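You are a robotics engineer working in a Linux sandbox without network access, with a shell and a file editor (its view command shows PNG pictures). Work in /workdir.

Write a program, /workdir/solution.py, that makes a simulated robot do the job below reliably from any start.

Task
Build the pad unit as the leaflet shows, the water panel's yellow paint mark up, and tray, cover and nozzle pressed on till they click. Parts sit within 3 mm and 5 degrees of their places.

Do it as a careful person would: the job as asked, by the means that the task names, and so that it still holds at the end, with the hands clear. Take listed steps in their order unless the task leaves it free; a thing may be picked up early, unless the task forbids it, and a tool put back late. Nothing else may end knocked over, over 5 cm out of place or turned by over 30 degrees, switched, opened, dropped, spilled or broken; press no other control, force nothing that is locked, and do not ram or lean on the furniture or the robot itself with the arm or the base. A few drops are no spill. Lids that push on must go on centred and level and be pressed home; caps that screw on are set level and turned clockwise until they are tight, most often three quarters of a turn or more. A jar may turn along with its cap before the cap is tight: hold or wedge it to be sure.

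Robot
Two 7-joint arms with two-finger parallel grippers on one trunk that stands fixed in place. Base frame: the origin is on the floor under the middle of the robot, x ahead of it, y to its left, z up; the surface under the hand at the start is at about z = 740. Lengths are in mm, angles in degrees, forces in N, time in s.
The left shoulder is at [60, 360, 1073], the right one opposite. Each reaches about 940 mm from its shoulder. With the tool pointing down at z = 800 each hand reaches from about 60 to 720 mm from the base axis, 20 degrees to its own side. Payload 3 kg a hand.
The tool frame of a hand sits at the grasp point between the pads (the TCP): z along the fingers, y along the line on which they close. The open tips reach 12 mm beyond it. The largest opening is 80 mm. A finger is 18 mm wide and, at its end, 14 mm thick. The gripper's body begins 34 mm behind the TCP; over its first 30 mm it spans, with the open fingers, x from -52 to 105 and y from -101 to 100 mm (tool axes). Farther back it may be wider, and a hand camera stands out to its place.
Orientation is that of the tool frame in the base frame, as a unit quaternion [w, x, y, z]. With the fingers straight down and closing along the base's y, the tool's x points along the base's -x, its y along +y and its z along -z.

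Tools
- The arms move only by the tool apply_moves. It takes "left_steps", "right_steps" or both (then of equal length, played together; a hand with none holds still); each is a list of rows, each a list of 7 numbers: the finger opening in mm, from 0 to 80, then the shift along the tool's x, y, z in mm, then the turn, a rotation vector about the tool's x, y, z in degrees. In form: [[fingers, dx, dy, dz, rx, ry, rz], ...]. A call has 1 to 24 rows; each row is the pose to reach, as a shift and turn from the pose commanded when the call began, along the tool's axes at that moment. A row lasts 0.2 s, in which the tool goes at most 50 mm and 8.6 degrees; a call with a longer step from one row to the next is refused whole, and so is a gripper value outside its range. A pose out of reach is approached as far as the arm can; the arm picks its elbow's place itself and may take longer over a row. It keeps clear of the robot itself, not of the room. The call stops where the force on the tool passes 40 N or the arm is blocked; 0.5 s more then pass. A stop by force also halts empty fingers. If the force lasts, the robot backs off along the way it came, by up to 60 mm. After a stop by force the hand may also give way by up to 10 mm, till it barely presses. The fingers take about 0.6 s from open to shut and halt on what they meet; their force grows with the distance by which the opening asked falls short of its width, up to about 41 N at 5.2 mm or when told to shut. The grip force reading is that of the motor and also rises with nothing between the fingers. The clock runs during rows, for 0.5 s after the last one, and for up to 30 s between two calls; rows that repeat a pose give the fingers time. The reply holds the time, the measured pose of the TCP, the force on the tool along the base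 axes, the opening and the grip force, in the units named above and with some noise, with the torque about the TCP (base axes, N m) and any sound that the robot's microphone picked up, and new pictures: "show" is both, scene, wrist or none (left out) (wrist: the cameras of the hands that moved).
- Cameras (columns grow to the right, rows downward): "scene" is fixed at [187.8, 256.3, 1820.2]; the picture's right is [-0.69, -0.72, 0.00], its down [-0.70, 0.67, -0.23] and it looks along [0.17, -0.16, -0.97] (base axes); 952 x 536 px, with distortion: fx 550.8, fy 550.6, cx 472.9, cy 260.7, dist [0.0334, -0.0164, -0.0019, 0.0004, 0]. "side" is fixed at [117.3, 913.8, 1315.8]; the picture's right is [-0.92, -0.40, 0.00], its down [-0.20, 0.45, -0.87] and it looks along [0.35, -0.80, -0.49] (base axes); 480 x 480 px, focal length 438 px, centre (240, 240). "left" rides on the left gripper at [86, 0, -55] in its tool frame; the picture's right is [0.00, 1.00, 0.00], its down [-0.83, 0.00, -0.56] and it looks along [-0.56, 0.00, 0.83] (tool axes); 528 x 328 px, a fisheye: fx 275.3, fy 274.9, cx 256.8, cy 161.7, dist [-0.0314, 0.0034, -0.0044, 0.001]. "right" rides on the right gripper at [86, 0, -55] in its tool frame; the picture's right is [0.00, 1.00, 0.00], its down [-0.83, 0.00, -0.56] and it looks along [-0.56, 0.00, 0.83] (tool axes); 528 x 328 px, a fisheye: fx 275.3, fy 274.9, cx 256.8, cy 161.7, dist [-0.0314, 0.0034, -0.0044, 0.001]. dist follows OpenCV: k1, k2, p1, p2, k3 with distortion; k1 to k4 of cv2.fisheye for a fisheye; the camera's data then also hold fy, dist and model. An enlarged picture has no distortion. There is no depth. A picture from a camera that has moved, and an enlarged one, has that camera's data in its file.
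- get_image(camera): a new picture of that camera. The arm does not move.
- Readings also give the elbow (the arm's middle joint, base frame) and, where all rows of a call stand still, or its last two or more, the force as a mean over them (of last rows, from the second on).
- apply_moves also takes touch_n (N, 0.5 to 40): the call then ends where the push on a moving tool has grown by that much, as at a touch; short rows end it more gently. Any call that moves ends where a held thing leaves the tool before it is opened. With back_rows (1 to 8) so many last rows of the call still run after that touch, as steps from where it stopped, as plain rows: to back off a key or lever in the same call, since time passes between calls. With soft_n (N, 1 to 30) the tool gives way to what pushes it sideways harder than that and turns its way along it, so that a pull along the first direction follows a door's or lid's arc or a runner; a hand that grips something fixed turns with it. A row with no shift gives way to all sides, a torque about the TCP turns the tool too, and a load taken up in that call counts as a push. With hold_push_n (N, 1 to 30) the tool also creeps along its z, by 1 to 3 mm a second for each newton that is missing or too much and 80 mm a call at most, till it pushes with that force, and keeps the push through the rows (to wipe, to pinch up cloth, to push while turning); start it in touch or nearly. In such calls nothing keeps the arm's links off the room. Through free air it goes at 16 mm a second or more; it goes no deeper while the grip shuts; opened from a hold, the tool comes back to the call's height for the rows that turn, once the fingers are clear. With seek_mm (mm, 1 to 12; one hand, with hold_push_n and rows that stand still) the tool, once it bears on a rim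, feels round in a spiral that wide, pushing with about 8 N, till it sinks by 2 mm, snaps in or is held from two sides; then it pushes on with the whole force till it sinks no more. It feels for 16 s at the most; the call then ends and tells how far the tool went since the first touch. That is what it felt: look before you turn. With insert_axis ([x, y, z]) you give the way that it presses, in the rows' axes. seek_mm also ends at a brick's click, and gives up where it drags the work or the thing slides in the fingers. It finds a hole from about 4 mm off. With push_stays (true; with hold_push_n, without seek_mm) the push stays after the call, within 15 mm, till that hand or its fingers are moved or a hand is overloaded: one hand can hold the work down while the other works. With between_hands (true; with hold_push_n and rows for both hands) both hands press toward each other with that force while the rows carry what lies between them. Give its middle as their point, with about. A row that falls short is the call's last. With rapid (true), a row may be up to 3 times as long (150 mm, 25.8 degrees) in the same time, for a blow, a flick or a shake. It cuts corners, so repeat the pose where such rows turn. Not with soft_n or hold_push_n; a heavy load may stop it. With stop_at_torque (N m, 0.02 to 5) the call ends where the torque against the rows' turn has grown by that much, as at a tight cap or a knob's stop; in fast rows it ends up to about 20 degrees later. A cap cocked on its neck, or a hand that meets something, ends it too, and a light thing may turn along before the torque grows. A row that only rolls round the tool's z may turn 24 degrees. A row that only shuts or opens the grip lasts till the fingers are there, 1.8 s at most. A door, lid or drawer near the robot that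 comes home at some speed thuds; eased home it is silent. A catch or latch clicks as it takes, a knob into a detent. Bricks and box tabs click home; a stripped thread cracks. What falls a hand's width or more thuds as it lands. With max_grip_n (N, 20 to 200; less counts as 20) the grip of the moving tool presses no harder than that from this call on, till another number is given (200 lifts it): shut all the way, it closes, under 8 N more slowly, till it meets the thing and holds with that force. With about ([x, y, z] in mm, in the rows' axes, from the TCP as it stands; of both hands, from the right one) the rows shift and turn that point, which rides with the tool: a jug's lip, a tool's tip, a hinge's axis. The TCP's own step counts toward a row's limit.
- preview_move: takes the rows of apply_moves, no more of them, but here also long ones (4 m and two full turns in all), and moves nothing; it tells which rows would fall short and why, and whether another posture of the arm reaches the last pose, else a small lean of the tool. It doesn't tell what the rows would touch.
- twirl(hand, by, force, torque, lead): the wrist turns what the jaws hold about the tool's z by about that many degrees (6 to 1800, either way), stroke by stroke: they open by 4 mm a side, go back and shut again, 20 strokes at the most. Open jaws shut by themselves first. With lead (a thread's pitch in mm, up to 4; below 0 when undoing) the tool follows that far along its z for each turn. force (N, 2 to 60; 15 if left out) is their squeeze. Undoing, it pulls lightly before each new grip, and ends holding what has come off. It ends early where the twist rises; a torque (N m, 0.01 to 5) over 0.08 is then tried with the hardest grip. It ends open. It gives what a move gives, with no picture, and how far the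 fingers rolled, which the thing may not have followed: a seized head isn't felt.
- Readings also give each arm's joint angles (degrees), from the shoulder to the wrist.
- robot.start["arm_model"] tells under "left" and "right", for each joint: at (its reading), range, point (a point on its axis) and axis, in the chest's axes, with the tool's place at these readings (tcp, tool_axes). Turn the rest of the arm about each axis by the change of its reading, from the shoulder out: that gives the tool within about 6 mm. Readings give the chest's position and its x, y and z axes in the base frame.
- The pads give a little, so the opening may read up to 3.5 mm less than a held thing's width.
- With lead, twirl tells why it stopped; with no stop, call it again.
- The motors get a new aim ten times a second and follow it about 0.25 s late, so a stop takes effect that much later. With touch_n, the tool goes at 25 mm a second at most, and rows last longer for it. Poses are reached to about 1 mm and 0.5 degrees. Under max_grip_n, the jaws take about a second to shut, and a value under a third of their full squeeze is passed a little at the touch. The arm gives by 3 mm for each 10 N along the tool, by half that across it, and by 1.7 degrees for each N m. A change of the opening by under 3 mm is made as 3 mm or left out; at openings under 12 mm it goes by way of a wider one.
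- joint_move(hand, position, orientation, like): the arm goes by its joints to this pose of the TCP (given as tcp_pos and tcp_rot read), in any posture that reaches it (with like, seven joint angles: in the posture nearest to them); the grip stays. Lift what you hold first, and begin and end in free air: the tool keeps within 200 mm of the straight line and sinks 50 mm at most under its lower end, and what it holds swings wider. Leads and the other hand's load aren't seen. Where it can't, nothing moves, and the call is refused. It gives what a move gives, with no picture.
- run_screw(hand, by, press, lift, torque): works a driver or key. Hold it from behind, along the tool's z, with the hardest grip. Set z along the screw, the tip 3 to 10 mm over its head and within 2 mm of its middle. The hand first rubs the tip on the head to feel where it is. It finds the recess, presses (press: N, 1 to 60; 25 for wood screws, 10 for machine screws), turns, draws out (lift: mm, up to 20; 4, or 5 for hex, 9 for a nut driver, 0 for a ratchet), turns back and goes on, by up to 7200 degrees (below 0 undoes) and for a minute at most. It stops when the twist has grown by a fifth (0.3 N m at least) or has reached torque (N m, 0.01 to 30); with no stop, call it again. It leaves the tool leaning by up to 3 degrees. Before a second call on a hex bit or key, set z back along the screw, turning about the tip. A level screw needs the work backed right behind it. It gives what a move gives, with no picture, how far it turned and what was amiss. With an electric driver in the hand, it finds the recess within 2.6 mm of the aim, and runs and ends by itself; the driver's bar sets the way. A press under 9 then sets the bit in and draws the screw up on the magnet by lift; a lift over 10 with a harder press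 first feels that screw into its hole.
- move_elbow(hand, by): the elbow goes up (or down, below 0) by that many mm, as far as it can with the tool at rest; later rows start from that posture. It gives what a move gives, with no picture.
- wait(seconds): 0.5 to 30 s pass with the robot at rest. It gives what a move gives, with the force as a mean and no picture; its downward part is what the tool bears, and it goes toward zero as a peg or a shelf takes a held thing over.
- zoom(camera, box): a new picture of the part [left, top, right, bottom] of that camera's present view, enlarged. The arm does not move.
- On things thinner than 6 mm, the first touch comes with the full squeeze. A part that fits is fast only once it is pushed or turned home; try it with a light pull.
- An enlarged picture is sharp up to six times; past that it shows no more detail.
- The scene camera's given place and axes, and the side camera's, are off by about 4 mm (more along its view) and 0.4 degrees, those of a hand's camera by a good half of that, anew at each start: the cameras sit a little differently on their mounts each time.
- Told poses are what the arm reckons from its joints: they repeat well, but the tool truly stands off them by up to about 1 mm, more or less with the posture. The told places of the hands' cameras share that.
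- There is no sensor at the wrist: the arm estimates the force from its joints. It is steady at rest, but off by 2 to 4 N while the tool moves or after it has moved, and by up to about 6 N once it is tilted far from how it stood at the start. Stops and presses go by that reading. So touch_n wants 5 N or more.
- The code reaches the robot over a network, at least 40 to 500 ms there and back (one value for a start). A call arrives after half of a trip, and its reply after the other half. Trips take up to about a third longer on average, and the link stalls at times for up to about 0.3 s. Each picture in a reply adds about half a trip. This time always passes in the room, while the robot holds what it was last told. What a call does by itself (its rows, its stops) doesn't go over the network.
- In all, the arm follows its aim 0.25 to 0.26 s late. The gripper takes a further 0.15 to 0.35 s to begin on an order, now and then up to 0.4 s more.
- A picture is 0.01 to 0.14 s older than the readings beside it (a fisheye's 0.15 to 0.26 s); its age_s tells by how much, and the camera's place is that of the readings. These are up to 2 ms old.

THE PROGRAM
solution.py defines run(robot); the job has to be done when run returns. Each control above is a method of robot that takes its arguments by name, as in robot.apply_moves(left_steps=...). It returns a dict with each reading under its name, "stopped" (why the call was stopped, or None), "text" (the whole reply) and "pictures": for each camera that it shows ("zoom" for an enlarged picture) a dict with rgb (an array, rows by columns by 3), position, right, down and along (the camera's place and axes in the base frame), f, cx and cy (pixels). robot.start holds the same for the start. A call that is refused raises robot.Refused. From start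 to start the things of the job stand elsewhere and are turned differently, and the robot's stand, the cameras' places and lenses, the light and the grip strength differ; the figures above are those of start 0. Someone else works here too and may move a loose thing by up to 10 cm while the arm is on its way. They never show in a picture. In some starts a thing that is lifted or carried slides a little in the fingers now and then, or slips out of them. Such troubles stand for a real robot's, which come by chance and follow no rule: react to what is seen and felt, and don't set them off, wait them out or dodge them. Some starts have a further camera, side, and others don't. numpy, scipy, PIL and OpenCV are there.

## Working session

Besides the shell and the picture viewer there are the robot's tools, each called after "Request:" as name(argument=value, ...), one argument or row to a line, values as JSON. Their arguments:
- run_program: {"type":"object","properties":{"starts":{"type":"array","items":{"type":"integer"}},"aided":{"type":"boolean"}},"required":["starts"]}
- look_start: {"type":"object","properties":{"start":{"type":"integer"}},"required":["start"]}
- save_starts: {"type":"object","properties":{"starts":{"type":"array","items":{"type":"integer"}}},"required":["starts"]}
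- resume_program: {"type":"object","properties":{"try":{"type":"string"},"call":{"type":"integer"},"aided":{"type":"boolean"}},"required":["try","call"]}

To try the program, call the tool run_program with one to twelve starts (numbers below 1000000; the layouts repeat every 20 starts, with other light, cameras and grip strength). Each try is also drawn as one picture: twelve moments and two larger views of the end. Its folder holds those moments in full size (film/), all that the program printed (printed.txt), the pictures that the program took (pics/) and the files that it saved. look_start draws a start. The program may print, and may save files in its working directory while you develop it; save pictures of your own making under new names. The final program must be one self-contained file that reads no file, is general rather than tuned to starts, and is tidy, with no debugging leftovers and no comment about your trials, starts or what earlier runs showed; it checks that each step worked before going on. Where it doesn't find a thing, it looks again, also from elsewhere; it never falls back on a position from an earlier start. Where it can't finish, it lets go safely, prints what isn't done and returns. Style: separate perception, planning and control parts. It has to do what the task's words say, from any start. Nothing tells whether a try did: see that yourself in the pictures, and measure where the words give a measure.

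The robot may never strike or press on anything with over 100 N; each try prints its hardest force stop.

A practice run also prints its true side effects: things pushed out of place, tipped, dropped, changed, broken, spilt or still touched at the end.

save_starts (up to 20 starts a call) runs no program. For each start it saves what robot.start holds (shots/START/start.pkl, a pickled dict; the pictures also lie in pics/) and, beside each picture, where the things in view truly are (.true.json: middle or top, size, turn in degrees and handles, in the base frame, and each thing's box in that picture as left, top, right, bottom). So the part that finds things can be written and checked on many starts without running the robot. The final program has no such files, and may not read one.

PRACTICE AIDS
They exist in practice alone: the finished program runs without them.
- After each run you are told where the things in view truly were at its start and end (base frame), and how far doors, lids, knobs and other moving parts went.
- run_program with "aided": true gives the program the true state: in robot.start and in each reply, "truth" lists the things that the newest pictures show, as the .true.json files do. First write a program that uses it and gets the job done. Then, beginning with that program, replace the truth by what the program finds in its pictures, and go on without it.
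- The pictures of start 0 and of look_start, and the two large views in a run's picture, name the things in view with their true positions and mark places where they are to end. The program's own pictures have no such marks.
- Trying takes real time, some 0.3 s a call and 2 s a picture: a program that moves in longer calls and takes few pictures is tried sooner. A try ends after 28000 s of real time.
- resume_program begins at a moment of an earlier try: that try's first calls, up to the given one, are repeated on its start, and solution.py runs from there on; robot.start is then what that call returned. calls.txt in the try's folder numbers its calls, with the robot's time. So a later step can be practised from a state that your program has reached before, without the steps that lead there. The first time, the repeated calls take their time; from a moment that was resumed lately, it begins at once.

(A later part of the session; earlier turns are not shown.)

```bash
cd /workdir && cat src/38_world.py src/42_fit.py src/44_search.py
```

```text
# ==================================================================================================
# Perception: what is believed
# ==================================================================================================

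def spread(mm, degrees):
    """The covariance of a pose; each of the two is one number or three, in the pose's own axes."""
    return np.diag(np.r_[np.broadcast_to(mm, 3), np.broadcast_to(degrees, 3)].astype(float) ** 2)


def adjoint(T):
    """Takes a small motion in the axes of T to the axes in which T is given."""
    R, lever = T[:3, :3], np.cross(np.eye(3), T[:3, 3])
    return np.block([[R, np.radians(1) * lever @ R], [np.zeros((3, 3)), R]])


class World:
    """The poses of parts, hands and cameras, with the covariance of all their errors together.

    A thing may ride on a carrier: a part or a camera on a hand, a hand on its told pose. What one
    picture shows of two things thus tells how they stand to each other, whatever the camera's error."""

    def __init__(self):
        self.local, self.carrier, self.slot = {}, {}, {}
        self.covariance = np.zeros((0, 0))
        self.mounted = []

    def __contains__(self, key):
        return key in self.local

    def __getitem__(self, key):
        carrier = self.carrier.get(key)
        return self.local[key] if carrier is None else self[carrier] @ self.local[key]

    def copy(self):
        other = World()
        other.take_over(self)
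        return other

    def take_over(self, other):
        for name, value in vars(other).items():
            setattr(self, name, value.copy())

    def place(self, key, T, covariance, carrier=None):
        """Starts afresh with a thing; T is its pose on its carrier."""
        if key not in self.slot:
            self.slot[key] = slice(len(self.covariance), len(self.covariance) + 6)
            self.covariance = np.pad(self.covariance, (0, 6))
        own = self.slot[key]
        self.covariance[own], self.covariance[:, own] = 0, 0
        self.covariance[own, own] = covariance
        self.local[key], self.carrier[key] = T, carrier

    def forget(self, key):
        self.local.pop(key, None)
        self.carrier.pop(key, None)

    def in_own_axes(self, key, covariance, frame):
        """A covariance that is given about another frame, for the thing's own axes."""
        change = adjoint(inv(self[key]) @ frame)
        return change @ covariance @ change.T

    def loosen(self, key, covariance, frame=None):
        """Allows for the thing having moved a little."""
        own = self.slot[key]
        self.covariance[own, own] += covariance if frame is None else self.in_own_axes(key, covariance, frame)

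    def fade(self, key, kept, covariance):
        """Keeps only a share of what is known of an error whose covariance is otherwise as given."""
        own = self.slot[key]
        self.local[key] = between(pose(), self.local[key], kept)
        self.covariance[own] *= kept
        self.covariance[:, own] *= kept
        self.covariance[own, own] += (1 - kept ** 2) * covariance

    def carry(self, key, carrier):
        """Hands a thing over to another carrier, or with None sets it down, where it is."""
        T, own, moves = self[key], self.slot[key], np.eye(len(self.covariance))
        for holder, sign in ((self.carrier[key], 1), (carrier, -1)):
            if holder is not None:
                moves[own, self.slot[holder]] += sign * adjoint(inv(T) @ self[holder])
        self.covariance = moves @ self.covariance @ moves.T
        self.local[key], self.carrier[key] = T if carrier is None else inv(self[carrier]) @ T, carrier

    def correct(self, change):
        for key, own in self.slot.items():
            if key in self:
                self.local[key] = self.local[key] @ from_twist(change[own])

    def slopes(self, key, points, ways):
        """How far points of a thing move along the given ways with each of the errors."""
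        slopes = np.zeros((len(points), len(self.covariance)))
        while key in self.slot:
            T = self[key]
            levers = np.radians(np.cross(points - T[:3, 3], ways))
            slopes[:, self.slot[key]] = np.c_[ways @ T[:3, :3], levers @ T[:3, :3]]
            key = self.carrier[key]
        return slopes

    def offset_slopes(self, key, other, points):
        """The slopes of where these points of one thing are relative to another, along x, y and z."""
        points, ways = np.repeat(points, 3, 0), np.tile(np.eye(3), (len(points), 1))
        return self.slopes(key, points, ways) - self.slopes(other, points, ways)

    def doubt(self, key, other, points):
        """The largest standard deviations along x, y and z of these points, relative to another thing."""
        slopes = self.offset_slopes(key, other, points)
        return np.sqrt((slopes @ self.covariance * slopes).sum(1)).reshape(-1, 3).max(0)

    @property
    def parts(self):
        return [part for part in (BASE, *ORDER) if part in self]

    @property
    def board(self):
        return self[BASE] @ inv(BASE_ON_BOARD)

    def seat(self, part):
        """Where the part belongs, as the part that bears it stands now."""
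        support = SUPPORT[part]
        return self[support] @ inv(support.seat) @ part.seat if support in self.mounted else self[BASE] @ part.seat

    def solids(self, without=()):
        things = (part.solids.at(self[part]) for part in self.parts if part not in without)
        return sum(things, BOARD_FIXTURES.at(self.board))


# ==================================================================================================
# Perception: fitting outlines to pictures
# ==================================================================================================

PEAKS = 5             # how many edges are kept along each search line
REACH = 32            # steps to each side along a search line


class Picture:
    """An enlarged, hence undistorted, picture, and the robot's body as it stood in it."""

    def __init__(self, data, camera, screens):
        self.rgb, self.camera, self.screens = data["rgb"], camera, screens
        self.f, self.centre = data["f"], np.array([data["cx"], data["cy"]])
        self.size = np.array(self.rgb.shape[1::-1])
        self.logs = np.log(self.rgb.astype(np.float32) + 16)

    def project(self, view, points):
        local = (points - view[:3, 3]) @ view[:3, :3]
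        return local[..., :2] / np.maximum(local[..., 2:], 1e-3) * self.f + self.centre

    def shows(self, pixels, margin=0):
        return ((pixels >= margin) & (pixels <= self.size - 1 - margin)).all(-1)

    def smoothed(self, step):
        return cv2.GaussianBlur(self.logs, (0, 0), 0.75 * step)

    def roughness(self, scale):
        """How much fine pattern there is about each pixel, at `scale` pixels to the millimetre."""
        grey = cv2.GaussianBlur(self.logs.mean(2), (0, 0), max(0.7, 0.25 * scale))
        slope = np.hypot(*np.gradient(grey)) * max(1.0, 0.35 * scale)
        return cv2.GaussianBlur(np.clip(slope / 0.045 - 0.25, 0, 1), (0, 0), max(1.2, 1.1 * scale))[..., None]


def model_error(outline):
    """How closely the true edges keep to an outline."""
    return 1.2 if outline.ragged else 0.25


def look_up(image, pixels):
    grid = pixels.reshape(len(pixels), -1, 2).astype(np.float32)
    values = cv2.remap(image, grid, None, cv2.INTER_LINEAR, borderMode=cv2.BORDER_REPLICATE)
    return values.reshape(*pixels.shape[:-1], -1)


def visible_pieces(world, part, eye, screens):
    """The pieces of a part's outline that can be seen from the eye, the edge that each is on, and
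    the side (1 or -1) on which the part lies where a piece is on its silhouette."""
    outline, T = part.outline, world[part]
    pieces, edge = outline.pieces(apply(inv(T), eye))
    pieces, body = apply(T, pieces), outline.body.at(T)
    middle = pieces[:, PIECE_POINTS // 2]
    aside = unit(np.cross(middle - eye, pieces[:, -1] - pieces[:, 0]))
    covered = [body.hide(eye, 2 * (middle + way * aside) - eye, 0).astype(int) for way in (1.2, -1.2)]
    side = covered[0] - covered[1]
    others = sum((other.outline.body.at(world[other]) for other in world.parts if other is not part), body + screens)
    seen = np.flatnonzero(side != 0 if outline.ragged else side == side)
    hidden = others.hide(eye, pieces[seen][:, [0, PIECE_POINTS // 2, -1]].reshape(-1, 3)).reshape(-1, 3)
    seen = seen[~hidden.any(1)]
    return pieces[seen], edge[seen], side[seen]


@dataclass
class Readings:
    """For each piece of outline: what edges lie across it, and how it would move with each error."""

    slopes: np.ndarray       # pixels across the piece for each error of the world
    peaks: np.ndarray        # where the edges lie, in pixels from the piece
    strengths: np.ndarray
    clutter: np.ndarray      # how much edge strength there is to a pixel of search line
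    width: np.ndarray        # how closely the true edge is expected
    chance: np.ndarray       # that it shows at all
    weight: np.ndarray       # less than 1, since the pieces of one edge share their errors
    owner: np.ndarray
    debug: np.ndarray  #D

    @staticmethod
    def joined(several):
        return Readings(*(np.concatenate(columns) for columns in zip(*(vars(one).values() for one in several))))

    def odds(self, moved, width, rows=slice(None)):
        """For pieces moved so far, how well each edge explains them, against none doing so."""
        off = (self.peaks[rows] - moved[..., None]) / width[..., None]
        scale = self.chance[rows] / (1 - self.chance[rows]) / (2.5 * width * self.clutter[rows])
        return self.strengths[rows] * scale[..., None] * np.exp(-0.5 * off ** 2)


def read_edges(world, picture, part, covariance):
    """Searches across each visible piece of the part's outline, as far as the covariance asks."""
    view, outline = world[picture.camera], part.outline
    pieces, edge, side = visible_pieces(world, part, view[:3, 3], picture.screens)
    pixels = picture.project(view, pieces)
    usable = picture.shows(pixels, 3).all(1) & (np.linalg.norm(pixels[:, -1] - pixels[:, 0], axis=1) > 3)
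    pieces, pixels, edge, side = (values[usable] for values in (pieces, pixels, edge, side))
    length = np.linalg.norm(pixels[:, -1] - pixels[:, 0], axis=1)
    normals = unit(np.gradient(pixels, axis=1))[..., ::-1] * [-1, 1]
    middle, normal = pixels[:, PIECE_POINTS // 2], normals[:, PIECE_POINTS // 2]
    offsets = middle[None] - middle[:, None]
    crowded = ((np.abs(normal @ normal.T) > 0.97) & (np.abs((offsets * normal[:, None]).sum(2)) < 2.5)
               & (np.linalg.norm(offsets, axis=2) < 0.7 * length[:, None] + 2.5) & (edge != edge[:, None])).any(1)
    keep = (side != 0) | ~crowded
    if keep.sum() < 3:
        return None
    points, pixels, normals, normal, edge, side, length = (
        values[keep] for values in (pieces[:, PIECE_POINTS // 2], pixels, normals, normal, edge, side, length))

    local = apply(inv(view), points)
    scale = picture.f / local[:, 2]
    ways = np.c_[normal, -(normal * local[:, :2]).sum(1) / local[:, 2]] * scale[:, None] @ view[:3, :3].T
    slopes = world.slopes(part, points, ways) - world.slopes(picture.camera, points, ways)
    reach = 3 * np.sqrt((slopes @ covariance * slopes).sum(1)) + 5
    step = max(1.0, np.percentile(reach, 80) / REACH, np.median(scale) * (0.5 if outline.ragged else 0.15))

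    lines = pixels[:, None] + step * np.arange(-REACH - 1, REACH + 2)[:, None, None] * normals[:, None]
    if outline.ragged:
        profile = look_up(picture.roughness(np.median(scale)), lines).mean(2)
        response = (profile[:, 2:, 0] - profile[:, :-2, 0]).clip(*np.where(side > 0, [[0], [9]], [[-9], [0]])[..., None])
        response = np.abs(response) / step * max(1.2, 1.1 * np.median(scale)) * 0.3
    else:
        profile = look_up(picture.smoothed(step), lines).mean(2)
        change = (profile[:, 2:] - profile[:, :-2]) / 2
        response = np.sqrt((change ** 2).mean(2))
        response *= np.where(change.mean(2) * (side * outline.tone)[:, None] < 0, 0.3, 1)
    before, here, after = response[:, :-2], response[:, 1:-1], response[:, 2:]
    floor = np.maximum(0.008, 2.5 * np.percentile(response, 25, axis=1, keepdims=True))
    strength = np.where((here > before) & (here >= after) & (here > floor), here / (here + 0.05), 0)
    place = step * (np.arange(1 - REACH, REACH) + 0.5 * (before - after) / np.minimum(before - 2 * here + after, -1e-9))
    near = np.abs(np.arange(1 - REACH, REACH) * step) < np.maximum(reach, 10 * step)[:, None]
    best = np.argsort(-strength * near, axis=1)[:, :PEAKS]
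    clutter = ((strength * near).sum(1) + 0.6) / near.sum(1) / step
    width = np.hypot(0.45 * step, scale * model_error(outline))
    weight = np.bincount(edge)[edge] ** -0.5 * np.minimum(length / 12, 1) * np.where(side != 0, 1, 0.5)
    return Readings(slopes, np.take_along_axis(np.where(strength > 0, place, 0), best, 1),
                    np.take_along_axis(strength * near, best, 1), clutter, width, np.where(side != 0, 0.85, 0.55),
                    weight, np.full(len(edge), part),
                    np.c_[edge, side, pixels[:, 0], pixels[:, -1], normal, ways @ world[part][:3, :3], apply(inv(world[part]), points)],  #D
                    )


def sample_matches(readings, covariance, random, count=400):
    """Likely errors, found by matching piece after piece in many ways at once (a particle filter)."""
    errors, covariance, weights = np.zeros((count, len(covariance))), covariance.copy(), np.ones(count)
    promise = readings.strengths.max(1) * readings.chance / readings.clutter * readings.weight ** 0.5
    for row in np.argsort(-promise * random.uniform(0.3, 1, len(promise)))[:150]:
        gain = covariance @ readings.slopes[row]
        variance = gain @ readings.slopes[row] + (1.5 * readings.width[row]) ** 2
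        moved = errors @ readings.slopes[row]
        odds = np.c_[readings.odds(moved, np.sqrt(variance), row), np.ones(count)].cumsum(1)
        choice = (odds < random.uniform(0, odds[:, -1])[:, None]).sum(1)
        surprise = np.where(choice < PEAKS, readings.peaks[row, choice % PEAKS] - moved,
                            random.normal(0, np.sqrt(variance), count))
        errors += np.outer(surprise, gain / variance)
        covariance -= np.outer(gain, gain / variance)
        weights *= odds[:, -1] ** 0.5
        weights /= weights.sum()
        if (weights ** 2).sum() > 2.5 / count:
            errors, weights = errors[random.choice(count, count, p=weights)], np.ones(count)
    return errors[random.choice(count, 6, p=weights / weights.sum())]


def polish(readings, covariance, so_far, error):
    """The nearest best error by reweighted least squares, its covariance and its score.

    The readings were taken with the error `so_far` already allowed for."""
    slopes = readings.slopes
    for blur in (1.6, 1.3, 1, 1, 1, 1):
        odds = readings.odds(slopes @ (error - so_far), blur * readings.width)
        total = odds.sum(1)
        target = (odds * readings.peaks).sum(1) / np.maximum(total, 1e-12) + slopes @ so_far
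        weighted = slopes.T * (total / (1 + total) * readings.weight / readings.width ** 2)
        shrink = np.linalg.inv(np.eye(len(covariance)) + covariance @ weighted @ slopes)
        error = shrink @ covariance @ weighted @ target
    surprise = error @ weighted @ (target - slopes @ error)
    return error, shrink @ covariance, readings.weight @ np.log1p(total) - surprise / 2, total


def fit(world, pictures, parts):
    """The world as it is in the light of these pictures, and the share of each part's edges found."""
    error, covariance, random = np.zeros(len(world.covariance)), world.covariance, np.random.default_rng(0)
    trial, support = world.copy(), dict.fromkeys(parts, 0.0)
    for search in (True, True, False):
        found = [read_edges(trial, picture, part, covariance) for picture in pictures for part in parts]
        if not any(found):
            break
        readings = Readings.joined(filter(None, found))
        starts = [error, *(error + sample_matches(readings, covariance, random) if search else ())]
        error, left, _, odds = max((polish(readings, world.covariance, error, start) for start in starts),
                                   key=lambda result: result[2])
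        covariance = 4 * left + 0.03 * covariance
        trial = world.copy()
        trial.correct(error)
        trial.covariance = (left + left.T) / 2
        for part in parts:
            own = readings.owner == part
            share = readings.weight[own] * readings.chance[own]
            support[part] = share @ (odds / (1 + odds))[own] / (share.sum() + 0.5)
        DEV['fit'] = (found, readings, odds)  #D
    return trial, support


def foresee(world, view, screens, parts):
    """The world with the covariance that it would have after a picture of these parts from this pose."""
    trial, eye = world.copy(), view[:3, 3]
    trial.place("trial camera", view, spread(1, 0.2))
    known = np.zeros_like(trial.covariance)
    for part in parts:
        pieces, edge, side = visible_pieces(world, part, eye, screens)
        points = pieces[:, PIECE_POINTS // 2]
        rays, local = points - eye, apply(inv(view), points)
        ways = np.cross(unit(rays), pieces[:, -1] - pieces[:, 0])
        distance = np.linalg.norm(rays, axis=1)
        weight = (np.bincount(edge)[edge] ** -0.5 * np.where(side != 0, 0.8, 0.2)
                  * np.minimum(np.linalg.norm(ways, axis=1) * 50 / distance, 1)
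                  * (np.abs(local[:, :2]).max(1) < 0.8 * local[:, 2]))
        slopes = trial.slopes(part, points, unit(ways)) - trial.slopes("trial camera", points, unit(ways))
        known += slopes.T * weight / (model_error(part.outline) ** 2 + (distance / 1000) ** 2) @ slopes
    trial.covariance = np.linalg.solve(np.eye(len(known)) + trial.covariance @ known, trial.covariance)
    return trial


# ==================================================================================================
# Perception: searching the bench by colour and rough shape
# ==================================================================================================

CELL = 3.0
GROUND = np.stack(np.meshgrid(np.arange(150, 900, CELL), np.arange(-680, 720, CELL), 0, indexing="ij"), 3)[:, :, 0]
SOFTNESS = np.array([0.3, 0.18, 0.06, 0.3])     # of the limits of a colour
LEAST_MATCH = 0.35


def tints(logs):
    red, green, blue = np.moveaxis(logs, -1, 0)
    return np.stack([(red + green + blue) / 3, red - blue, green - (red + blue) / 2], -1)


class Overview:
    """A picture of the bench, with its colours taken relative to the board's wood."""

    def __init__(self, world, picture):
        self.picture, self.view = picture, world[picture.camera]
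        pixels = picture.project(self.view, GROUND + BOARD_TOP * Z)
        own = tints(picture.smoothed(1))
        ground = look_up(own, pixels)[picture.shows(pixels)]
        wooden = ground[:, WARM] > np.percentile(ground[:, WARM], 15) + 0.3 if len(ground) else np.zeros(0, bool)
        if wooden.sum() < 300:
            raise Trouble("the board is not in view")
        scale = picture.f / (self.view[2, 3] - BOARD_TOP)
        self.traits = np.dstack([own - np.median(ground[wooden], 0), picture.roughness(max(scale, 1.5))])

    def evidence(self, limits, height, known):
        """Over the ground: 1 where this colour shows at this height, -1 where another does, and 0 where
        the robot or one of the known solids is in the way."""
        inside = np.minimum(self.traits - limits[:, 0], limits[:, 1] - self.traits) / SOFTNESS
        fits = np.clip(inside + 0.5, 0, 1).prod(2).astype(np.float32)
        points, eye = GROUND + (BOARD_TOP + height) * Z, self.view[:3, 3]
        pixels = self.picture.project(self.view, points)
        sparse = points[1::3, 1::3]
        beyond = eye + (sparse - eye) * (eye[2] - BOARD_TOP) / (eye[2] - BOARD_TOP - height)
        hidden = (self.picture.screens + known).hide(eye, beyond.reshape(-1, 3)).reshape(sparse.shape[:2])
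        seen = cv2.resize(1 - hidden.astype(np.float32), GROUND.shape[1::-1]) * self.picture.shows(pixels)
        return (2 * look_up(fits, pixels)[..., 0] - 1) * seen


def stencil(body):
    """Weights that reward a colour on the body's footprint and punish it round about."""
    height = np.ptp(body.corners[:, 2])
    gap = 2 + 0.15 * min(height, 60)
    count = int((np.linalg.norm(body.corners[:, :2], axis=1).max() + gap + 15) / CELL)
    steps = np.arange(-count, count + 1) * CELL
    points = np.stack(np.meshgrid(steps, steps, -1, indexing="ij"), 3).reshape(-1, 3)
    footprint = body.hide(1e6 * Z, points, 0).reshape(len(steps), -1)
    away = ndimage.distance_transform_edt(~footprint) * CELL
    ring = (away > gap) & (away < gap + 13)
    return (footprint / footprint.sum() - 0.6 * ring / ring.sum()).astype(np.float32)


def guesses(overview, part, known, bias, count):
    """The best resting poses of a part by its colour. `bias` is added to the match over the ground."""
    found = []
    for rest in part.rests:
        body = part.outline.body.at(rest)
        top, weights = body.corners[:, 2].max(), stencil(body)
        evidence = np.mean([overview.evidence(part.outline.colour, top * share, known)
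                            for share in ((0.25, 0.85) if top > 100 else (0.6,))], 0).astype(np.float32)
        period = 360 / len(part.turns) if abs(rest[2, 2]) > 0.9 else 360
        middle = (len(weights) // 2,) * 2
        for yaw in np.linspace(0, period, int(np.ceil(period / max(130 / middle[0], 1.5))), endpoint=False):
            turned = cv2.warpAffine(weights, cv2.getRotationMatrix2D(middle, yaw, 1), weights.shape)
            match = cv2.filter2D(evidence, -1, turned, borderType=cv2.BORDER_CONSTANT) + bias
            peaks = np.argwhere((match == cv2.dilate(match, np.ones((15, 15)))) & (match > LEAST_MATCH))
            found += [(match[i, j], shift(*GROUND[i, j] + BOARD_TOP * Z) @ turn(Z, yaw) @ rest) for i, j in peaks]
    best = []
    for _, T in sorted(found, key=lambda one: -one[0]):
        if not any(alike(part, T, other, 25, 35) for other in best):
            best.append(T)
            DEV.setdefault('match', []).append(round(float(_), 2))  #D
        if len(best) == count:
            break
    return best


def nearest_turn(part, T, other):
    """Of the poses that look the same as T, the one nearest to the other."""
    return max((T @ turn(Z, angle) for angle in part.turns), key=lambda same: np.sum(same[:3, :3] * other[:3, :3]))


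def alike(part, T, other, distance, angle):
    return bool(np.less(apart(nearest_turn(part, T, other), other), (distance, angle)).all())


def distinction(world, picture, part):
    """How clearly the picture shows the part's token at the end where the world has it."""
    if not part.outline.token:
        return 0.0
    lines, tint = part.outline.token
    values = look_up(tints(picture.smoothed(2)), picture.project(world[picture.camera], apply(world[part], lines)))
    return values[..., tint].std(1).max()
```

```bash
cd /workdir && cat src/50_planning.py src/60_control.py src/70_job.py
```

```text
# ==================================================================================================
# Planning
# ==================================================================================================

LEAST_GAP = 2.0
ROOMY = 30.0          # a gap that counts as plenty
TRAVEL_GAP = 22.0     # the gap kept on the way
BACK_OFF = 80.0       # how far from a grasp the hand stops to look
HOVER = 35.0          # how far above the unit a part is lined up
SHORTLIST = 40        # how many candidates are worked out in full


@dataclass
class Plan:
    hand: object
    grasp: Grasp
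    cost: float
    pick: np.ndarray             # the posture before the grasp
    target: np.ndarray = None    # where the part is to go
    place: np.ndarray = None     # the posture above that place


def cheapest(plans):
    return min((plan for plan in plans if np.isfinite(plan.cost)), key=lambda plan: plan.cost, default=None)


class Planner:
    """Finds grasps, viewpoints and routes that keep the arms clear of everything."""

    def __init__(self, world, hands):
        self.world, self.hands = world, hands

    def obstacles(self, hand, without=(), other_arm=True):
        solids = ROBOT_STAND
        if BASE in self.world:
            solids += self.world.solids((*without, hand.load)) + KEEP_OUT.at(self.world.board)
        else:
            solids += box((250, 1200), 1200, (0, BOARD_TOP + 258))
        return solids + self.other(hand).solids() if other_arm else solids

    def other(self, hand):
        return next(other for other in self.hands if other is not hand)

    @staticmethod
    def link_clearance(arm, q, obstacles):
        """The least gap of the links from the elbow on, at each posture."""
        balls = arm.balls(q)[:, 3:].reshape(-1, 3)
        return (obstacles.distances(balls).min(0).reshape(len(q), -1) - arm.RADII[3:]).min(1)

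    def clearance(self, arm, q, moving, obstacles):
        return np.minimum(obstacles.clearance(moving, arm.forward(q)[0], ROOMY), self.link_clearance(arm, q, obstacles))

    @staticmethod
    def postures(arm, tools):
        """The easiest posture for each tool pose, and its margin."""
        seeds = [arm.middle + [0, 0, 0, 0, roll, 0, 0] for roll in (-60, 60)]
        q, margin = arm.solve(np.repeat(tools, 2, 0), np.tile(seeds, (len(tools), 1)), 30, easy=True)
        best = 2 * np.arange(len(tools)) + (arm.strain(q) + 25 / margin.clip(0.1, 35)).reshape(-1, 2).argmin(1)
        return q[best], margin[best]

    def strokes(self, arm, starts, ends, openings, obstacles):
        """The cost of each straight move of the tool, and the posture to begin it in."""
        starts, ends = np.array(starts), np.array(ends)
        stations = np.array([starts + (ends - starts) * share for share in (0, 0.5, 0.8, 1)])
        room, cost, first = np.full(len(ends), ROOMY), np.full(len(ends), np.inf), np.zeros((len(ends), 7))
        for T, opening in itertools.product(stations[::-1], np.unique(openings)):
            same = (openings == opening) & (room > LEAST_GAP)
            room[same] = np.minimum(room[same], obstacles.clearance(closing_solids(opening), T[same], ROOMY))

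        def weigh(which, start):
            q, margin, gap = start, np.inf, room[which]
            for T in stations:
                q, reached = arm.solve(T[which], q, 5)
                margin, gap = np.minimum(margin, reached), np.minimum(gap, self.link_clearance(arm, q, obstacles))
            total = 20 / gap.clip(0.1) + 25 / margin.clip(0.1, 35) + arm.strain(q) / 2
            better = (gap > LEAST_GAP) & (margin > 5) & (total < cost[which])
            cost[which[better]], first[which[better]] = total[better], start[better]
            return (margin > -90) & ((gap < room[which] - 3) | (margin < 20))

        free = np.flatnonzero(room > LEAST_GAP)
        if len(free):
            q = self.postures(arm, starts[free])[0]
            cramped = weigh(free, q)
            for angle in (-30, -15, 15, 30) if cramped.any() else ():
                weigh(free[cramped], arm.solve(starts[free[cramped]], arm.swivelled(q[cramped], angle))[0])
        return cost, first

    def grasp_costs(self, hand, grasps, places, obstacles, lift=None):
        """The cost and the first posture for each grasp (rows) at each of the part's places (columns).

        The hand comes along its fingers to take the part, or from `lift` mm above to leave it."""
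        stances = [grasp.stance(lift is None) for grasp in grasps]
        ends = (np.array(places) @ np.array([tool for tool, _ in stances])[:, None]).reshape(-1, 4, 4)
        starts = ends @ shift(z=-BACK_OFF) if lift is None else shift(z=lift) @ ends
        openings = np.repeat([opening for _, opening in stances], len(places))
        cost, q = self.strokes(hand.arm, starts, ends, openings, obstacles)
        return cost.reshape(len(grasps), -1), q.reshape(len(grasps), -1, 7)

    def equal_turns(self, part):
        """The turns that make no difference to the part as it stands."""
        upright = angle_between(self.world[part][:3, 2], Z) < 10
        return [turn(Z, angle) for angle in (part.turns if upright else (0,))]

    def transfer(self, part, grasps, targets, lift):
        """The best way to take the part from where it lies to one of the targets."""
        plans, here, turns = [], self.world[part], self.equal_turns(part)
        for hand in self.hands:
            obstacles = self.obstacles(hand, [part], other_arm=False)
            pick, before = self.grasp_costs(hand, grasps, [here @ same for same in turns], obstacles)
            pick += [[grasp.cost] for grasp in grasps]
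            best = np.transpose(np.unravel_index(pick.argsort(None)[:SHORTLIST], pick.shape))
            best = [(i, j) for i, j in best if np.isfinite(pick[i, j])]
            if best:
                turned = [replace(grasps[i], tool=turns[j] @ grasps[i].tool) for i, j in best]
                place, above = self.grasp_costs(hand, turned, targets, obstacles, lift)
                for (i, j), grasp, costs, postures in zip(best, turned, place, above):
                    costs = pick[i, j] + costs + np.abs(postures - before[i, j]).max(1) / 150
                    k = costs.argmin()
                    plans.append(Plan(hand, grasp, costs[k], before[i, j], targets[k], postures[k]))
                    plans[-1].parts = (grasp.cost, pick[i, j] - grasp.cost, costs[k] - pick[i, j])  #D
        return cheapest(plans)

    def reach(self, part, grasps, hands, other_arm, sink=0.0):
        """The best way to put a hand to a part where it is, and then to go down with it by `sink` mm."""
        plans, place = [], self.world[part]
        for hand in hands:
            cost, q = self.grasp_costs(hand, grasps, [place], self.obstacles(hand, [part], other_arm))
            if sink:
                cost += self.grasp_costs(hand, grasps, [shift(z=-sink) @ place],
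                                         self.obstacles(hand, [part], False), sink)[0]
            plans += [Plan(hand, grasp, cost[i, 0] + grasp.cost, q[i, 0]) for i, grasp in enumerate(grasps)]
        return cheapest(plans)

    def free_places(self, part, targets, lift):
        """Places on the board with room about them, from which the part is easily mounted."""
        here = self.world[part]
        lying = pose((0, 0, here[2, 3] - BOARD_TOP), here[:3, :3])
        places = np.array([shift(*apply(self.world.board, (x, y, 0))) @ turn(Z, angle) @ lying
                           for x in range(-120, 121, 40) for y in range(-360, 361, 40) for angle in range(0, 360, 45)])
        rim = box((170, 400), 600, (0, 99)).mirrored(X) + box(400, (420, 600), (0, 99)).mirrored(Y)
        on_board = rim.at(self.world.board).clearance(part.solids, places, 20) > 10
        room = self.world.solids([part]).clearance(part.solids, places, 90) * on_board
        way = np.linalg.norm(places[:, :3, 3] - here[:3, 3], axis=1)
        places = [places[i] for i in np.argsort(way / 10 - room)[:2 * SHORTLIST] if room[i] > 15]
        if len(self.equal_turns(part)) > 8:
            return places
        cost = np.full(len(places), np.inf)
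        for hand in self.hands if places else ():
            obstacles = self.obstacles(hand, [part], other_arm=False)
            mounting = self.grasp_costs(hand, part.grasps, targets, obstacles, lift)[0].min(1, keepdims=True)
            mounting += [[grasp.cost] for grasp in part.grasps]
            cost = np.minimum(cost, (self.grasp_costs(hand, part.grasps, places, obstacles)[0] + mounting).min(0))
        return [place for place, own in zip(places, cost) if own < cost.min() + 2]

    def viewpoint(self, hand, points, distance, wish, without=()):
        """A posture from which the hand's camera sees these points, best from the wished direction."""
        target = (points.min(0) + points.max(0)) / 2
        ways = [direction(h, e) for h in range(0, 360, 15) for e in (5, 20, 35, 50, 65, 80)]
        awkward = np.repeat([min(angle_between(way, w) for w in wish) for way in ways], 4)
        tools = np.array([pose(target + way * distance * far) @ axes(-way, side * Z) @ turn(X, -8) @ inv(CAMERA_MOUNT)
                          for way in ways for side in (1, -1) for far in (1, 1.25)])
        awkward = awkward / 8 + np.tile([0, 1.5], len(tools) // 2)
        obstacles, moving = self.obstacles(hand), hand.tool_solids()
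        free = np.flatnonzero((awkward < 9) & (obstacles.clearance(moving, tools, ROOMY) > TRAVEL_GAP + 5))
        if not len(free):
            return None
        q, margin = self.postures(hand.arm, tools[free])
        good = (margin > 8) & (self.clearance(hand.arm, q, moving, obstacles) > TRAVEL_GAP + 5)
        screens = self.obstacles(hand, without)
        hidden = [screens.hide((T @ CAMERA_MOUNT)[:3, 3], points).mean() for T in tools[free]]
        cost = awkward[free] + 8 * np.array(hidden) + 25 / margin.clip(1, 35) + 2 * hand.arm.strain(q)
        return q[np.where(good, cost, np.inf).argmin()] if good.any() else None

    def route(self, hand, goal):
        """Postures from the present one to the goal, with free straight lines between them."""
        arm, obstacles, moving = hand.arm, self.obstacles(hand), hand.tool_solids()
        nodes = np.array([hand.joints, goal])
        ends = arm.forward(nodes)[0][:, :3, 3]
        at_ends = self.clearance(arm, nodes, moving, obstacles)

        def free(a, b):
            q = np.linspace(a, b, int(np.abs(a - b).max() / 2) + 3)
            away = np.linalg.norm(arm.forward(q)[0][:, None, :3, 3] - ends, axis=2)
            needed = np.minimum(TRAVEL_GAP, (at_ends - 1 - 0.2 * np.abs(at_ends) + 0.1 * away).min(1))
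            return (self.clearance(arm, q, moving, obstacles) >= needed).all()

        if free(*nodes):
            return nodes
        offsets = [shift(x, y * hand.side, z) for x in (0, -90, -180) for y in (0, 140) for z in (0, 60, 140, 240, 340)]
        seeds = np.linspace(*nodes, 5)
        detours = np.array([offset @ T for T in arm.forward(seeds)[0] for offset in offsets])
        q, margin = arm.solve(detours, np.repeat(seeds, len(offsets), 0), 20)
        nodes = np.r_[nodes, q[(margin > 5) & (self.clearance(arm, q, moving, obstacles) > TRAVEL_GAP)]]
        tips = arm.forward(nodes)[0][:, :3, 3]
        length = np.linalg.norm(tips[:, None] - tips, axis=2) + 2 * np.abs(nodes[:, None] - nodes).max(2) + 40
        queue, done = [(0.0, 0.0, [0])], set()
        for _ in range(2000):
            while queue and queue[0][2][-1] in done:
                heapq.heappop(queue)
            if not queue:
                break
            _, cost, path = heapq.heappop(queue)
            last = path[-1]
            if len(path) > 1 and not free(nodes[path[-2]], nodes[last]):
                continue
            if last == 1:
                return nodes[path]
            done.add(last)
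            for n in set(range(len(nodes))) - done:
                so_far = cost + length[last, n]
                heapq.heappush(queue, (so_far + 1.5 * length[n, 1] * (n != 1), so_far, path + [n]))
        log('route', at_ends, len(nodes), len(done), np.round(nodes[:2]))  #D
        raise Trouble(f"no free way for the {hand.name} hand")


# ==================================================================================================
# Control
# ==================================================================================================

MAX_ROWS = 24
JOINT_LEG = 50.0
SIDES = {"left": 1, "right": -1}
ARM_ERROR = spread(0.55, 0.06)


class Link:
    """Makes the calls to the robot, keeps its latest readings and tells the world of them."""

    def __init__(self, robot, world):
        self.robot, self.world = robot, world
        self.readings, self.postures = {}, {}
        self.at_rest = True
        self._take_in(robot.start)

    def call(self, name, **arguments):
        try:
            reply = getattr(self.robot, name)(**arguments)
        except self.robot.Refused as refusal:
            raise Refusal(f"{name} was refused: {refusal}") from refusal
        self.at_rest = name in ("wait", "zoom")
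        self._take_in(reply)
        dev_call(self, name, arguments, reply)  #D
        return reply

    def _take_in(self, reply):
        self.readings.update(reply)
        for side in SIDES:
            w, x, y, z = self.readings[f"{side}_tcp_rot"]
            told = pose(self.readings[f"{side}_tcp_pos"], Rotation.from_quat([x, y, z, w]).as_matrix())
            self.world.local[f"{side} as told"] = told
            posture = np.array(self.readings[f"{side}_joint angles"])
            if side in self.postures:
                self.world.fade(f"{side} tool", np.exp(-np.abs(posture - self.postures[side]).max() / 70), ARM_ERROR)
            else:
                self.world.place(f"{side} tool", pose(), ARM_ERROR, f"{side} as told")
            self.postures[side] = posture


class Hand:
    """Moves one arm and its gripper, and keeps track of what it holds."""

    def __init__(self, link, world, name):
        self.link, self.world, self.name = link, world, name
        self.side, self.tool = SIDES[name], f"{name} tool"
        self.arm = Arm(link.readings, name)
        self.opening = min(self.width, 80.0)
        self.load = None
        self.clicked = False

    def _reading(self, name):
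        return np.array(self.link.readings[f"{self.name}_{name}"], float)

    @property
    def pose(self):
        return self.world[self.tool]

    @property
    def held(self):
        """The load's pose in the tool's axes."""
        return self.world.local[self.load]

    @property
    def joints(self):
        return self._reading("joint angles")

    @property
    def width(self):
        return float(self._reading("width"))

    @property
    def force(self):
        return self._reading("wrist_force")

    def tool_solids(self):
        """The gripper and its load, in the tool's axes."""
        solids = gripper_solids(self.width)
        return solids + self.load.solids.at(self.held) if self.load else solids

    def solids(self):
        """The gripper and the arm, where they are now."""
        balls = [pose(middle) for middle in self.arm.balls(self.joints[None])[0]]
        return gripper_solids(self.width).at(self.pose) + Solids(balls, np.outer(self.arm.RADII, [0.9] * 3))

    def _rows(self, steps, **options):
        """One call with these steps from the commanded pose. Tells whether a touch ended it."""
        rows = [[float(self.opening), *map(float, twist(step))] for step in steps]
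        return self._note(self.link.call("apply_moves", **{f"{self.name}_steps": rows}, **options))

    def _note(self, reply):
        """Takes in the reply to a move. Tells whether a touch ended it."""
        self.clicked |= any(line.startswith("heard") and ("snap" in line or "click" in line)
                            for line in reply["text"].splitlines())
        if self.load:
            self.world.poses[self.load] = self.pose @ self.held
        stopped = reply["stopped"]
        if stopped and "as much as was asked" not in stopped:
            raise Trouble(f"the {self.name} hand was stopped: {stopped}")
        return bool(stopped)

    def play(self, poses, **options):
        """Goes through these poses, one to a row. Tells whether a touch ended the move."""
        for first in range(0, len(poses), MAX_ROWS):
            here, chunk = inv(self.pose), poses[first:first + MAX_ROWS]
            if self._rows([here @ T for T in chunk], **options):
                return True
            distance, angle = apart(self.pose, chunk[-1])
            if not options and (distance > 15 or angle > 6):
                raise Trouble(f"the {self.name} hand fell {distance:.0f} mm and {angle:.0f} degrees short")
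        return False

    def follow(self, route):
        """Goes by the joints from posture to posture, in legs short enough to stay on the way."""
        t0 = DEV['t']  #D
        for a, b in zip(route, route[1:]):
            for q in np.linspace(a, b, int(np.abs(a - b).max() / JOINT_LEG) + 2)[1:]:
                tool = self.arm.forward(q[None])[0][0]
                x, y, z, w = Rotation.from_matrix(tool[:3, :3]).as_quat().tolist()
                self._note(self.link.call("joint_move", hand=self.name, position=tool[:3, 3].tolist(),
                                          orientation=[w, x, y, z], like=q.tolist()))
                if np.abs(np.diff(self.arm.balls(np.array([q, self.joints])), axis=0)).max() > 30:
                    raise Trouble(f"the {self.name} arm did not get where it was sent")
        log('follow', self.name, len(route), '%.1fs' % (DEV['t'] - t0), np.abs(route[0] - route[-1]).max().round(), 'want', np.round(route[-1]).astype(int), 'off', np.abs(self.joints - route[-1]).max().round(1))  #D

    def line(self, target, pace=0.4):
        """Goes straight to a pose, gathering and losing speed gently; pace 1 is the fastest."""
        here = self.pose
        distance, angle = apart(here, target)
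        count = int(np.ceil(max(distance / 45, angle / 7.5) / pace)) + 3
        speed = np.minimum(np.minimum(np.arange(1, count + 1), np.arange(count, 0, -1)), 4)
        self.play([between(here, target, share) for share in np.cumsum(speed) / speed.sum()])

    def settle(self, target):
        """Goes to a pose nearby and takes out what the arm falls short by."""
        for _ in range(3):
            distance, angle = apart(self.pose, target)
            if distance < 0.45 and angle < 0.2:
                return
            self.line(target, 0.3)

    def feel(self, target, force, step=4.0):
        """Goes straight towards the target until it is pushed back. Tells whether it was."""
        here = self.pose
        count = max(int(np.ceil(apart(here, target)[0] / step)), 2)
        return self.play([between(here, target, n / count) for n in range(1, count + 1)], touch_n=force)

    def set_fingers(self, opening):
        if opening == 0 or abs(opening - self.width) > 1.5:
            self.opening = opening
            self._rows([pose()] * 3)

    def grip(self, part, width, least=80):
        openings = [*np.arange(self.width - 4, max(width + 2, 12), -4.0), 0, 0, 0]
        self.opening = 0
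        self._note(self.link.call("apply_moves", **{f"{self.name}_steps": [[float(w), *[0] * 6] for w in openings]}))
        log('grip', self.name, part.name, self.width, self._reading('grasp_force'), self.force)  #D
        if not min(width - 4, least) < self.width < width + 3:
            raise Trouble(f"the fingers closed to {self.width:.0f} mm on the {part.name}")
        self.load = part
        self.world.carry(part, self.tool)

    def release(self, opening):
        if self.load and self.world.carrier[self.load] == self.tool:
            self.world.carry(self.load, None)
        self.load = None
        self.set_fingers(opening)


# ==================================================================================================
# The job
# ==================================================================================================

HAND_OVER = 112.0     # how far above its seat the panel changes hands


class Job:
    def __init__(self, robot):
        self.world = World()
        self.link = Link(robot, self.world)
        self.hands = [Hand(self.link, self.world, name) for name in ("left", "right")]
        self.planner = Planner(self.world, self.hands)
        self.eyes = Eyes(self.link, self.world, self.hands)

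    def travel(self, hand, tool, near=None):
        """Takes the hand through free air to a tool pose, in a posture near the given one."""
        if near is None:
            q, margin = self.planner.postures(hand.arm, tool[None])
        else:
            q, margin = hand.arm.solve(tool[None], near)
        if margin[0] < 0:
            raise Trouble(f"the {hand.name} hand cannot reach there")
        if apart(hand.pose, tool)[0] > 3 or np.abs(hand.joints - q[0]).max() > 30:
            hand.follow(self.planner.route(hand, q[0]))

    def park(self, hand):
        self.travel(hand, shift(400, 540 * hand.side, 1200) @ DOWN)
        hand.set_fingers(80)

    def watch(self, hand, part, points, distance, wish):
        q = self.planner.viewpoint(hand, points, distance, wish, [part])
        log('view', hand.name, q)  #D
        if q is not None:
            try:
                route = self.planner.route(hand, q)
            except Trouble:
                log('no route to view')
                return False
            hand.follow(route)
        return q is not None

    def pick(self, part, plan):
        hand, grasp = plan.hand, plan.grasp
        self.park(self.planner.other(hand))
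        hand.set_fingers(80)
        self.travel(hand, self.world[part] @ grasp.stance(True)[0] @ shift(z=-BACK_OFF), plan.pick)
        before = self.world[part]
        self.eyes.locate(part, hand)
        if apart(before, self.world[part])[0] > 8:
            log('moved!', part.name)  #D
            return False
        self.close_on(hand, part, grasp)
        hand.line(hand.pose @ shift(z=-BACK_OFF), 0.3)
        return True

    def close_on(self, hand, part, grasp):
        tool, opening = grasp.stance(True)
        tool = self.world[part] @ tool
        hand.set_fingers(opening)
        hand.line(tool @ shift(z=-35))
        hand.settle(tool @ shift(z=-35))
        if hand.feel(tool, 8):
            raise Trouble(f"the fingers met something on the way to the {part.name}")
        hand.settle(tool)
        self.eyes.locate(part, hand)
        self.world[part] = shift(*hand.pose[:3, 1] * grasp.aside) @ self.world[part]
        hand.grip(part, grasp.width, 80 if any(np.allclose(g.tool[:3, 3], grasp.tool[:3, 3]) for g in part.grasps) else 1)

    def take(self, part):
        for _ in range(5):
            self.eyes.survey()
            stop = HAND_OVER if part.second_grasps else 0
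            seats = [shift(z=stop) @ self.world.seat(part) @ turn(Z, angle) for angle in part.turns]
            plan = self.planner.transfer(part, part.grasps, seats, part.depth - stop + HOVER)
            log('plan', part.name, plan and (plan.hand.name, '%.1f' % plan.cost, np.array(plan.parts), np.round(twist(plan.grasp.tool)), plan.grasp.opening, np.round(plan.pick), np.round(plan.place)))  #D
            if (not plan or plan.cost > 11) and self.move_aside(part, seats, part.depth - stop + HOVER, plan):
                continue
            if self.pick(part, plan):
                return plan
        raise Trouble(f"the {part.name} could not be taken")

    def move_aside(self, part, seats, lift, direct):
        places = self.planner.free_places(part, seats, lift)
        plan = places and part.spare_grasps and self.planner.transfer(part, part.spare_grasps, places, 60)
        log('aside', part.name, plan and (plan.hand.name, round(plan.cost, 1), np.round(twist(plan.grasp.tool)), np.round(twist(plan.target))))  #D
        if direct and (not plan or plan.cost > direct.cost - 1):
            return False
        if not plan:
            raise Trouble(f"there is no room to grasp the {part.name}")
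        if self.pick(part, plan):
            hand = plan.hand
            self.travel(hand, shift(z=60) @ plan.target @ inv(hand.held), plan.place)
            hand.line(shift(z=12) @ plan.target @ inv(hand.held))
            hand.feel(shift(z=-20) @ hand.pose, 6, 2)
            self.let_go(hand, plan.grasp.opening)
        return True

    def let_go(self, hand, opening):
        hand.release(opening)
        hand.line(hand.pose @ shift(z=-BACK_OFF), 0.3)

    def mount(self, part):
        plan = self.take(part)
        hand, grasp = plan.hand, plan.grasp
        helper = self.planner.other(hand)
        self.eyes.inspect(part, [hand])
        stop = HAND_OVER if part.second_grasps else 0
        seat = shift(z=-stop) @ plan.target
        self.travel(hand, shift(z=part.depth + HOVER) @ seat @ inv(hand.held), plan.place)
        distance, wish = VIEWS[part]
        points = apply(self.world[part], part.solids.poses[:, :3, 3])
        self.watch(helper, part, np.r_[points, [seat[:3, 3]]], distance, [direction(180 - 35 * helper.side, wish)])
        self.eyes.inspect(part, [hand, helper])
        hand.line(shift(z=part.depth + 7) @ seat @ inv(hand.held))
        hand.settle(shift(z=part.depth + 7) @ seat @ inv(hand.held))
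        self.eyes.inspect(part, [hand, helper])
        if part.second_grasps:
            if hand.feel(plan.target @ inv(hand.held), 7):
                raise Trouble("the panel sticks")
            self.eyes.inspect(part, [hand, helper])
            second = self.planner.reach(part, part.second_grasps, [helper], True, HAND_OVER)
            log('second', second and (round(second.cost, 1), np.round(twist(second.grasp.tool)), np.round(second.pick)))  #D
            self.travel(helper, self.world[part] @ second.grasp.tool @ shift(z=-BACK_OFF), second.pick)
            self.close_on(helper, part, second.grasp)
            self.let_go(hand, grasp.opening)
            hand, helper, grasp = helper, hand, second.grasp
        hand.clicked = False
        touched = hand.feel(shift(z=-8) @ seat @ inv(hand.held), 8)
        log('down', touched, np.round(twist(inv(seat) @ self.world[part]), 1), hand.clicked)  #D
        if part.clicks:
            hand.feel(shift(z=-25) @ hand.pose, 33, 1.1)
            log('press', np.round(twist(inv(seat) @ self.world[part]), 1), hand.clicked, hand.force)  #D
        self.eyes.inspect(part, [hand, helper])
        self.let_go(hand, grasp.opening)
        self.world[part] = seat
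        self.world.mounted.append(part)
        self.eyes.inspect(part, [hand, helper])
        self.park(helper)
        self.park(hand)

    def run(self):
        for hand in self.hands:
            self.eyes.calibrate(hand)
            hand.line(shift(z=max(0, 1150 - hand.pose[2, 3])) @ hand.pose)
            self.park(hand)
        for part in ORDER:
            self.mount(part)
        for hand in self.hands:
            self.park(hand)
        self.eyes.survey()


VIEWS = {STRAINER: (260, 50), FRAME: (400, 30), PANEL: (400, 20), TRAY: (300, 35), COVER: (280, 35), NOZZLE: (180, 30)}


def run(robot):
    Job(robot).run()
```

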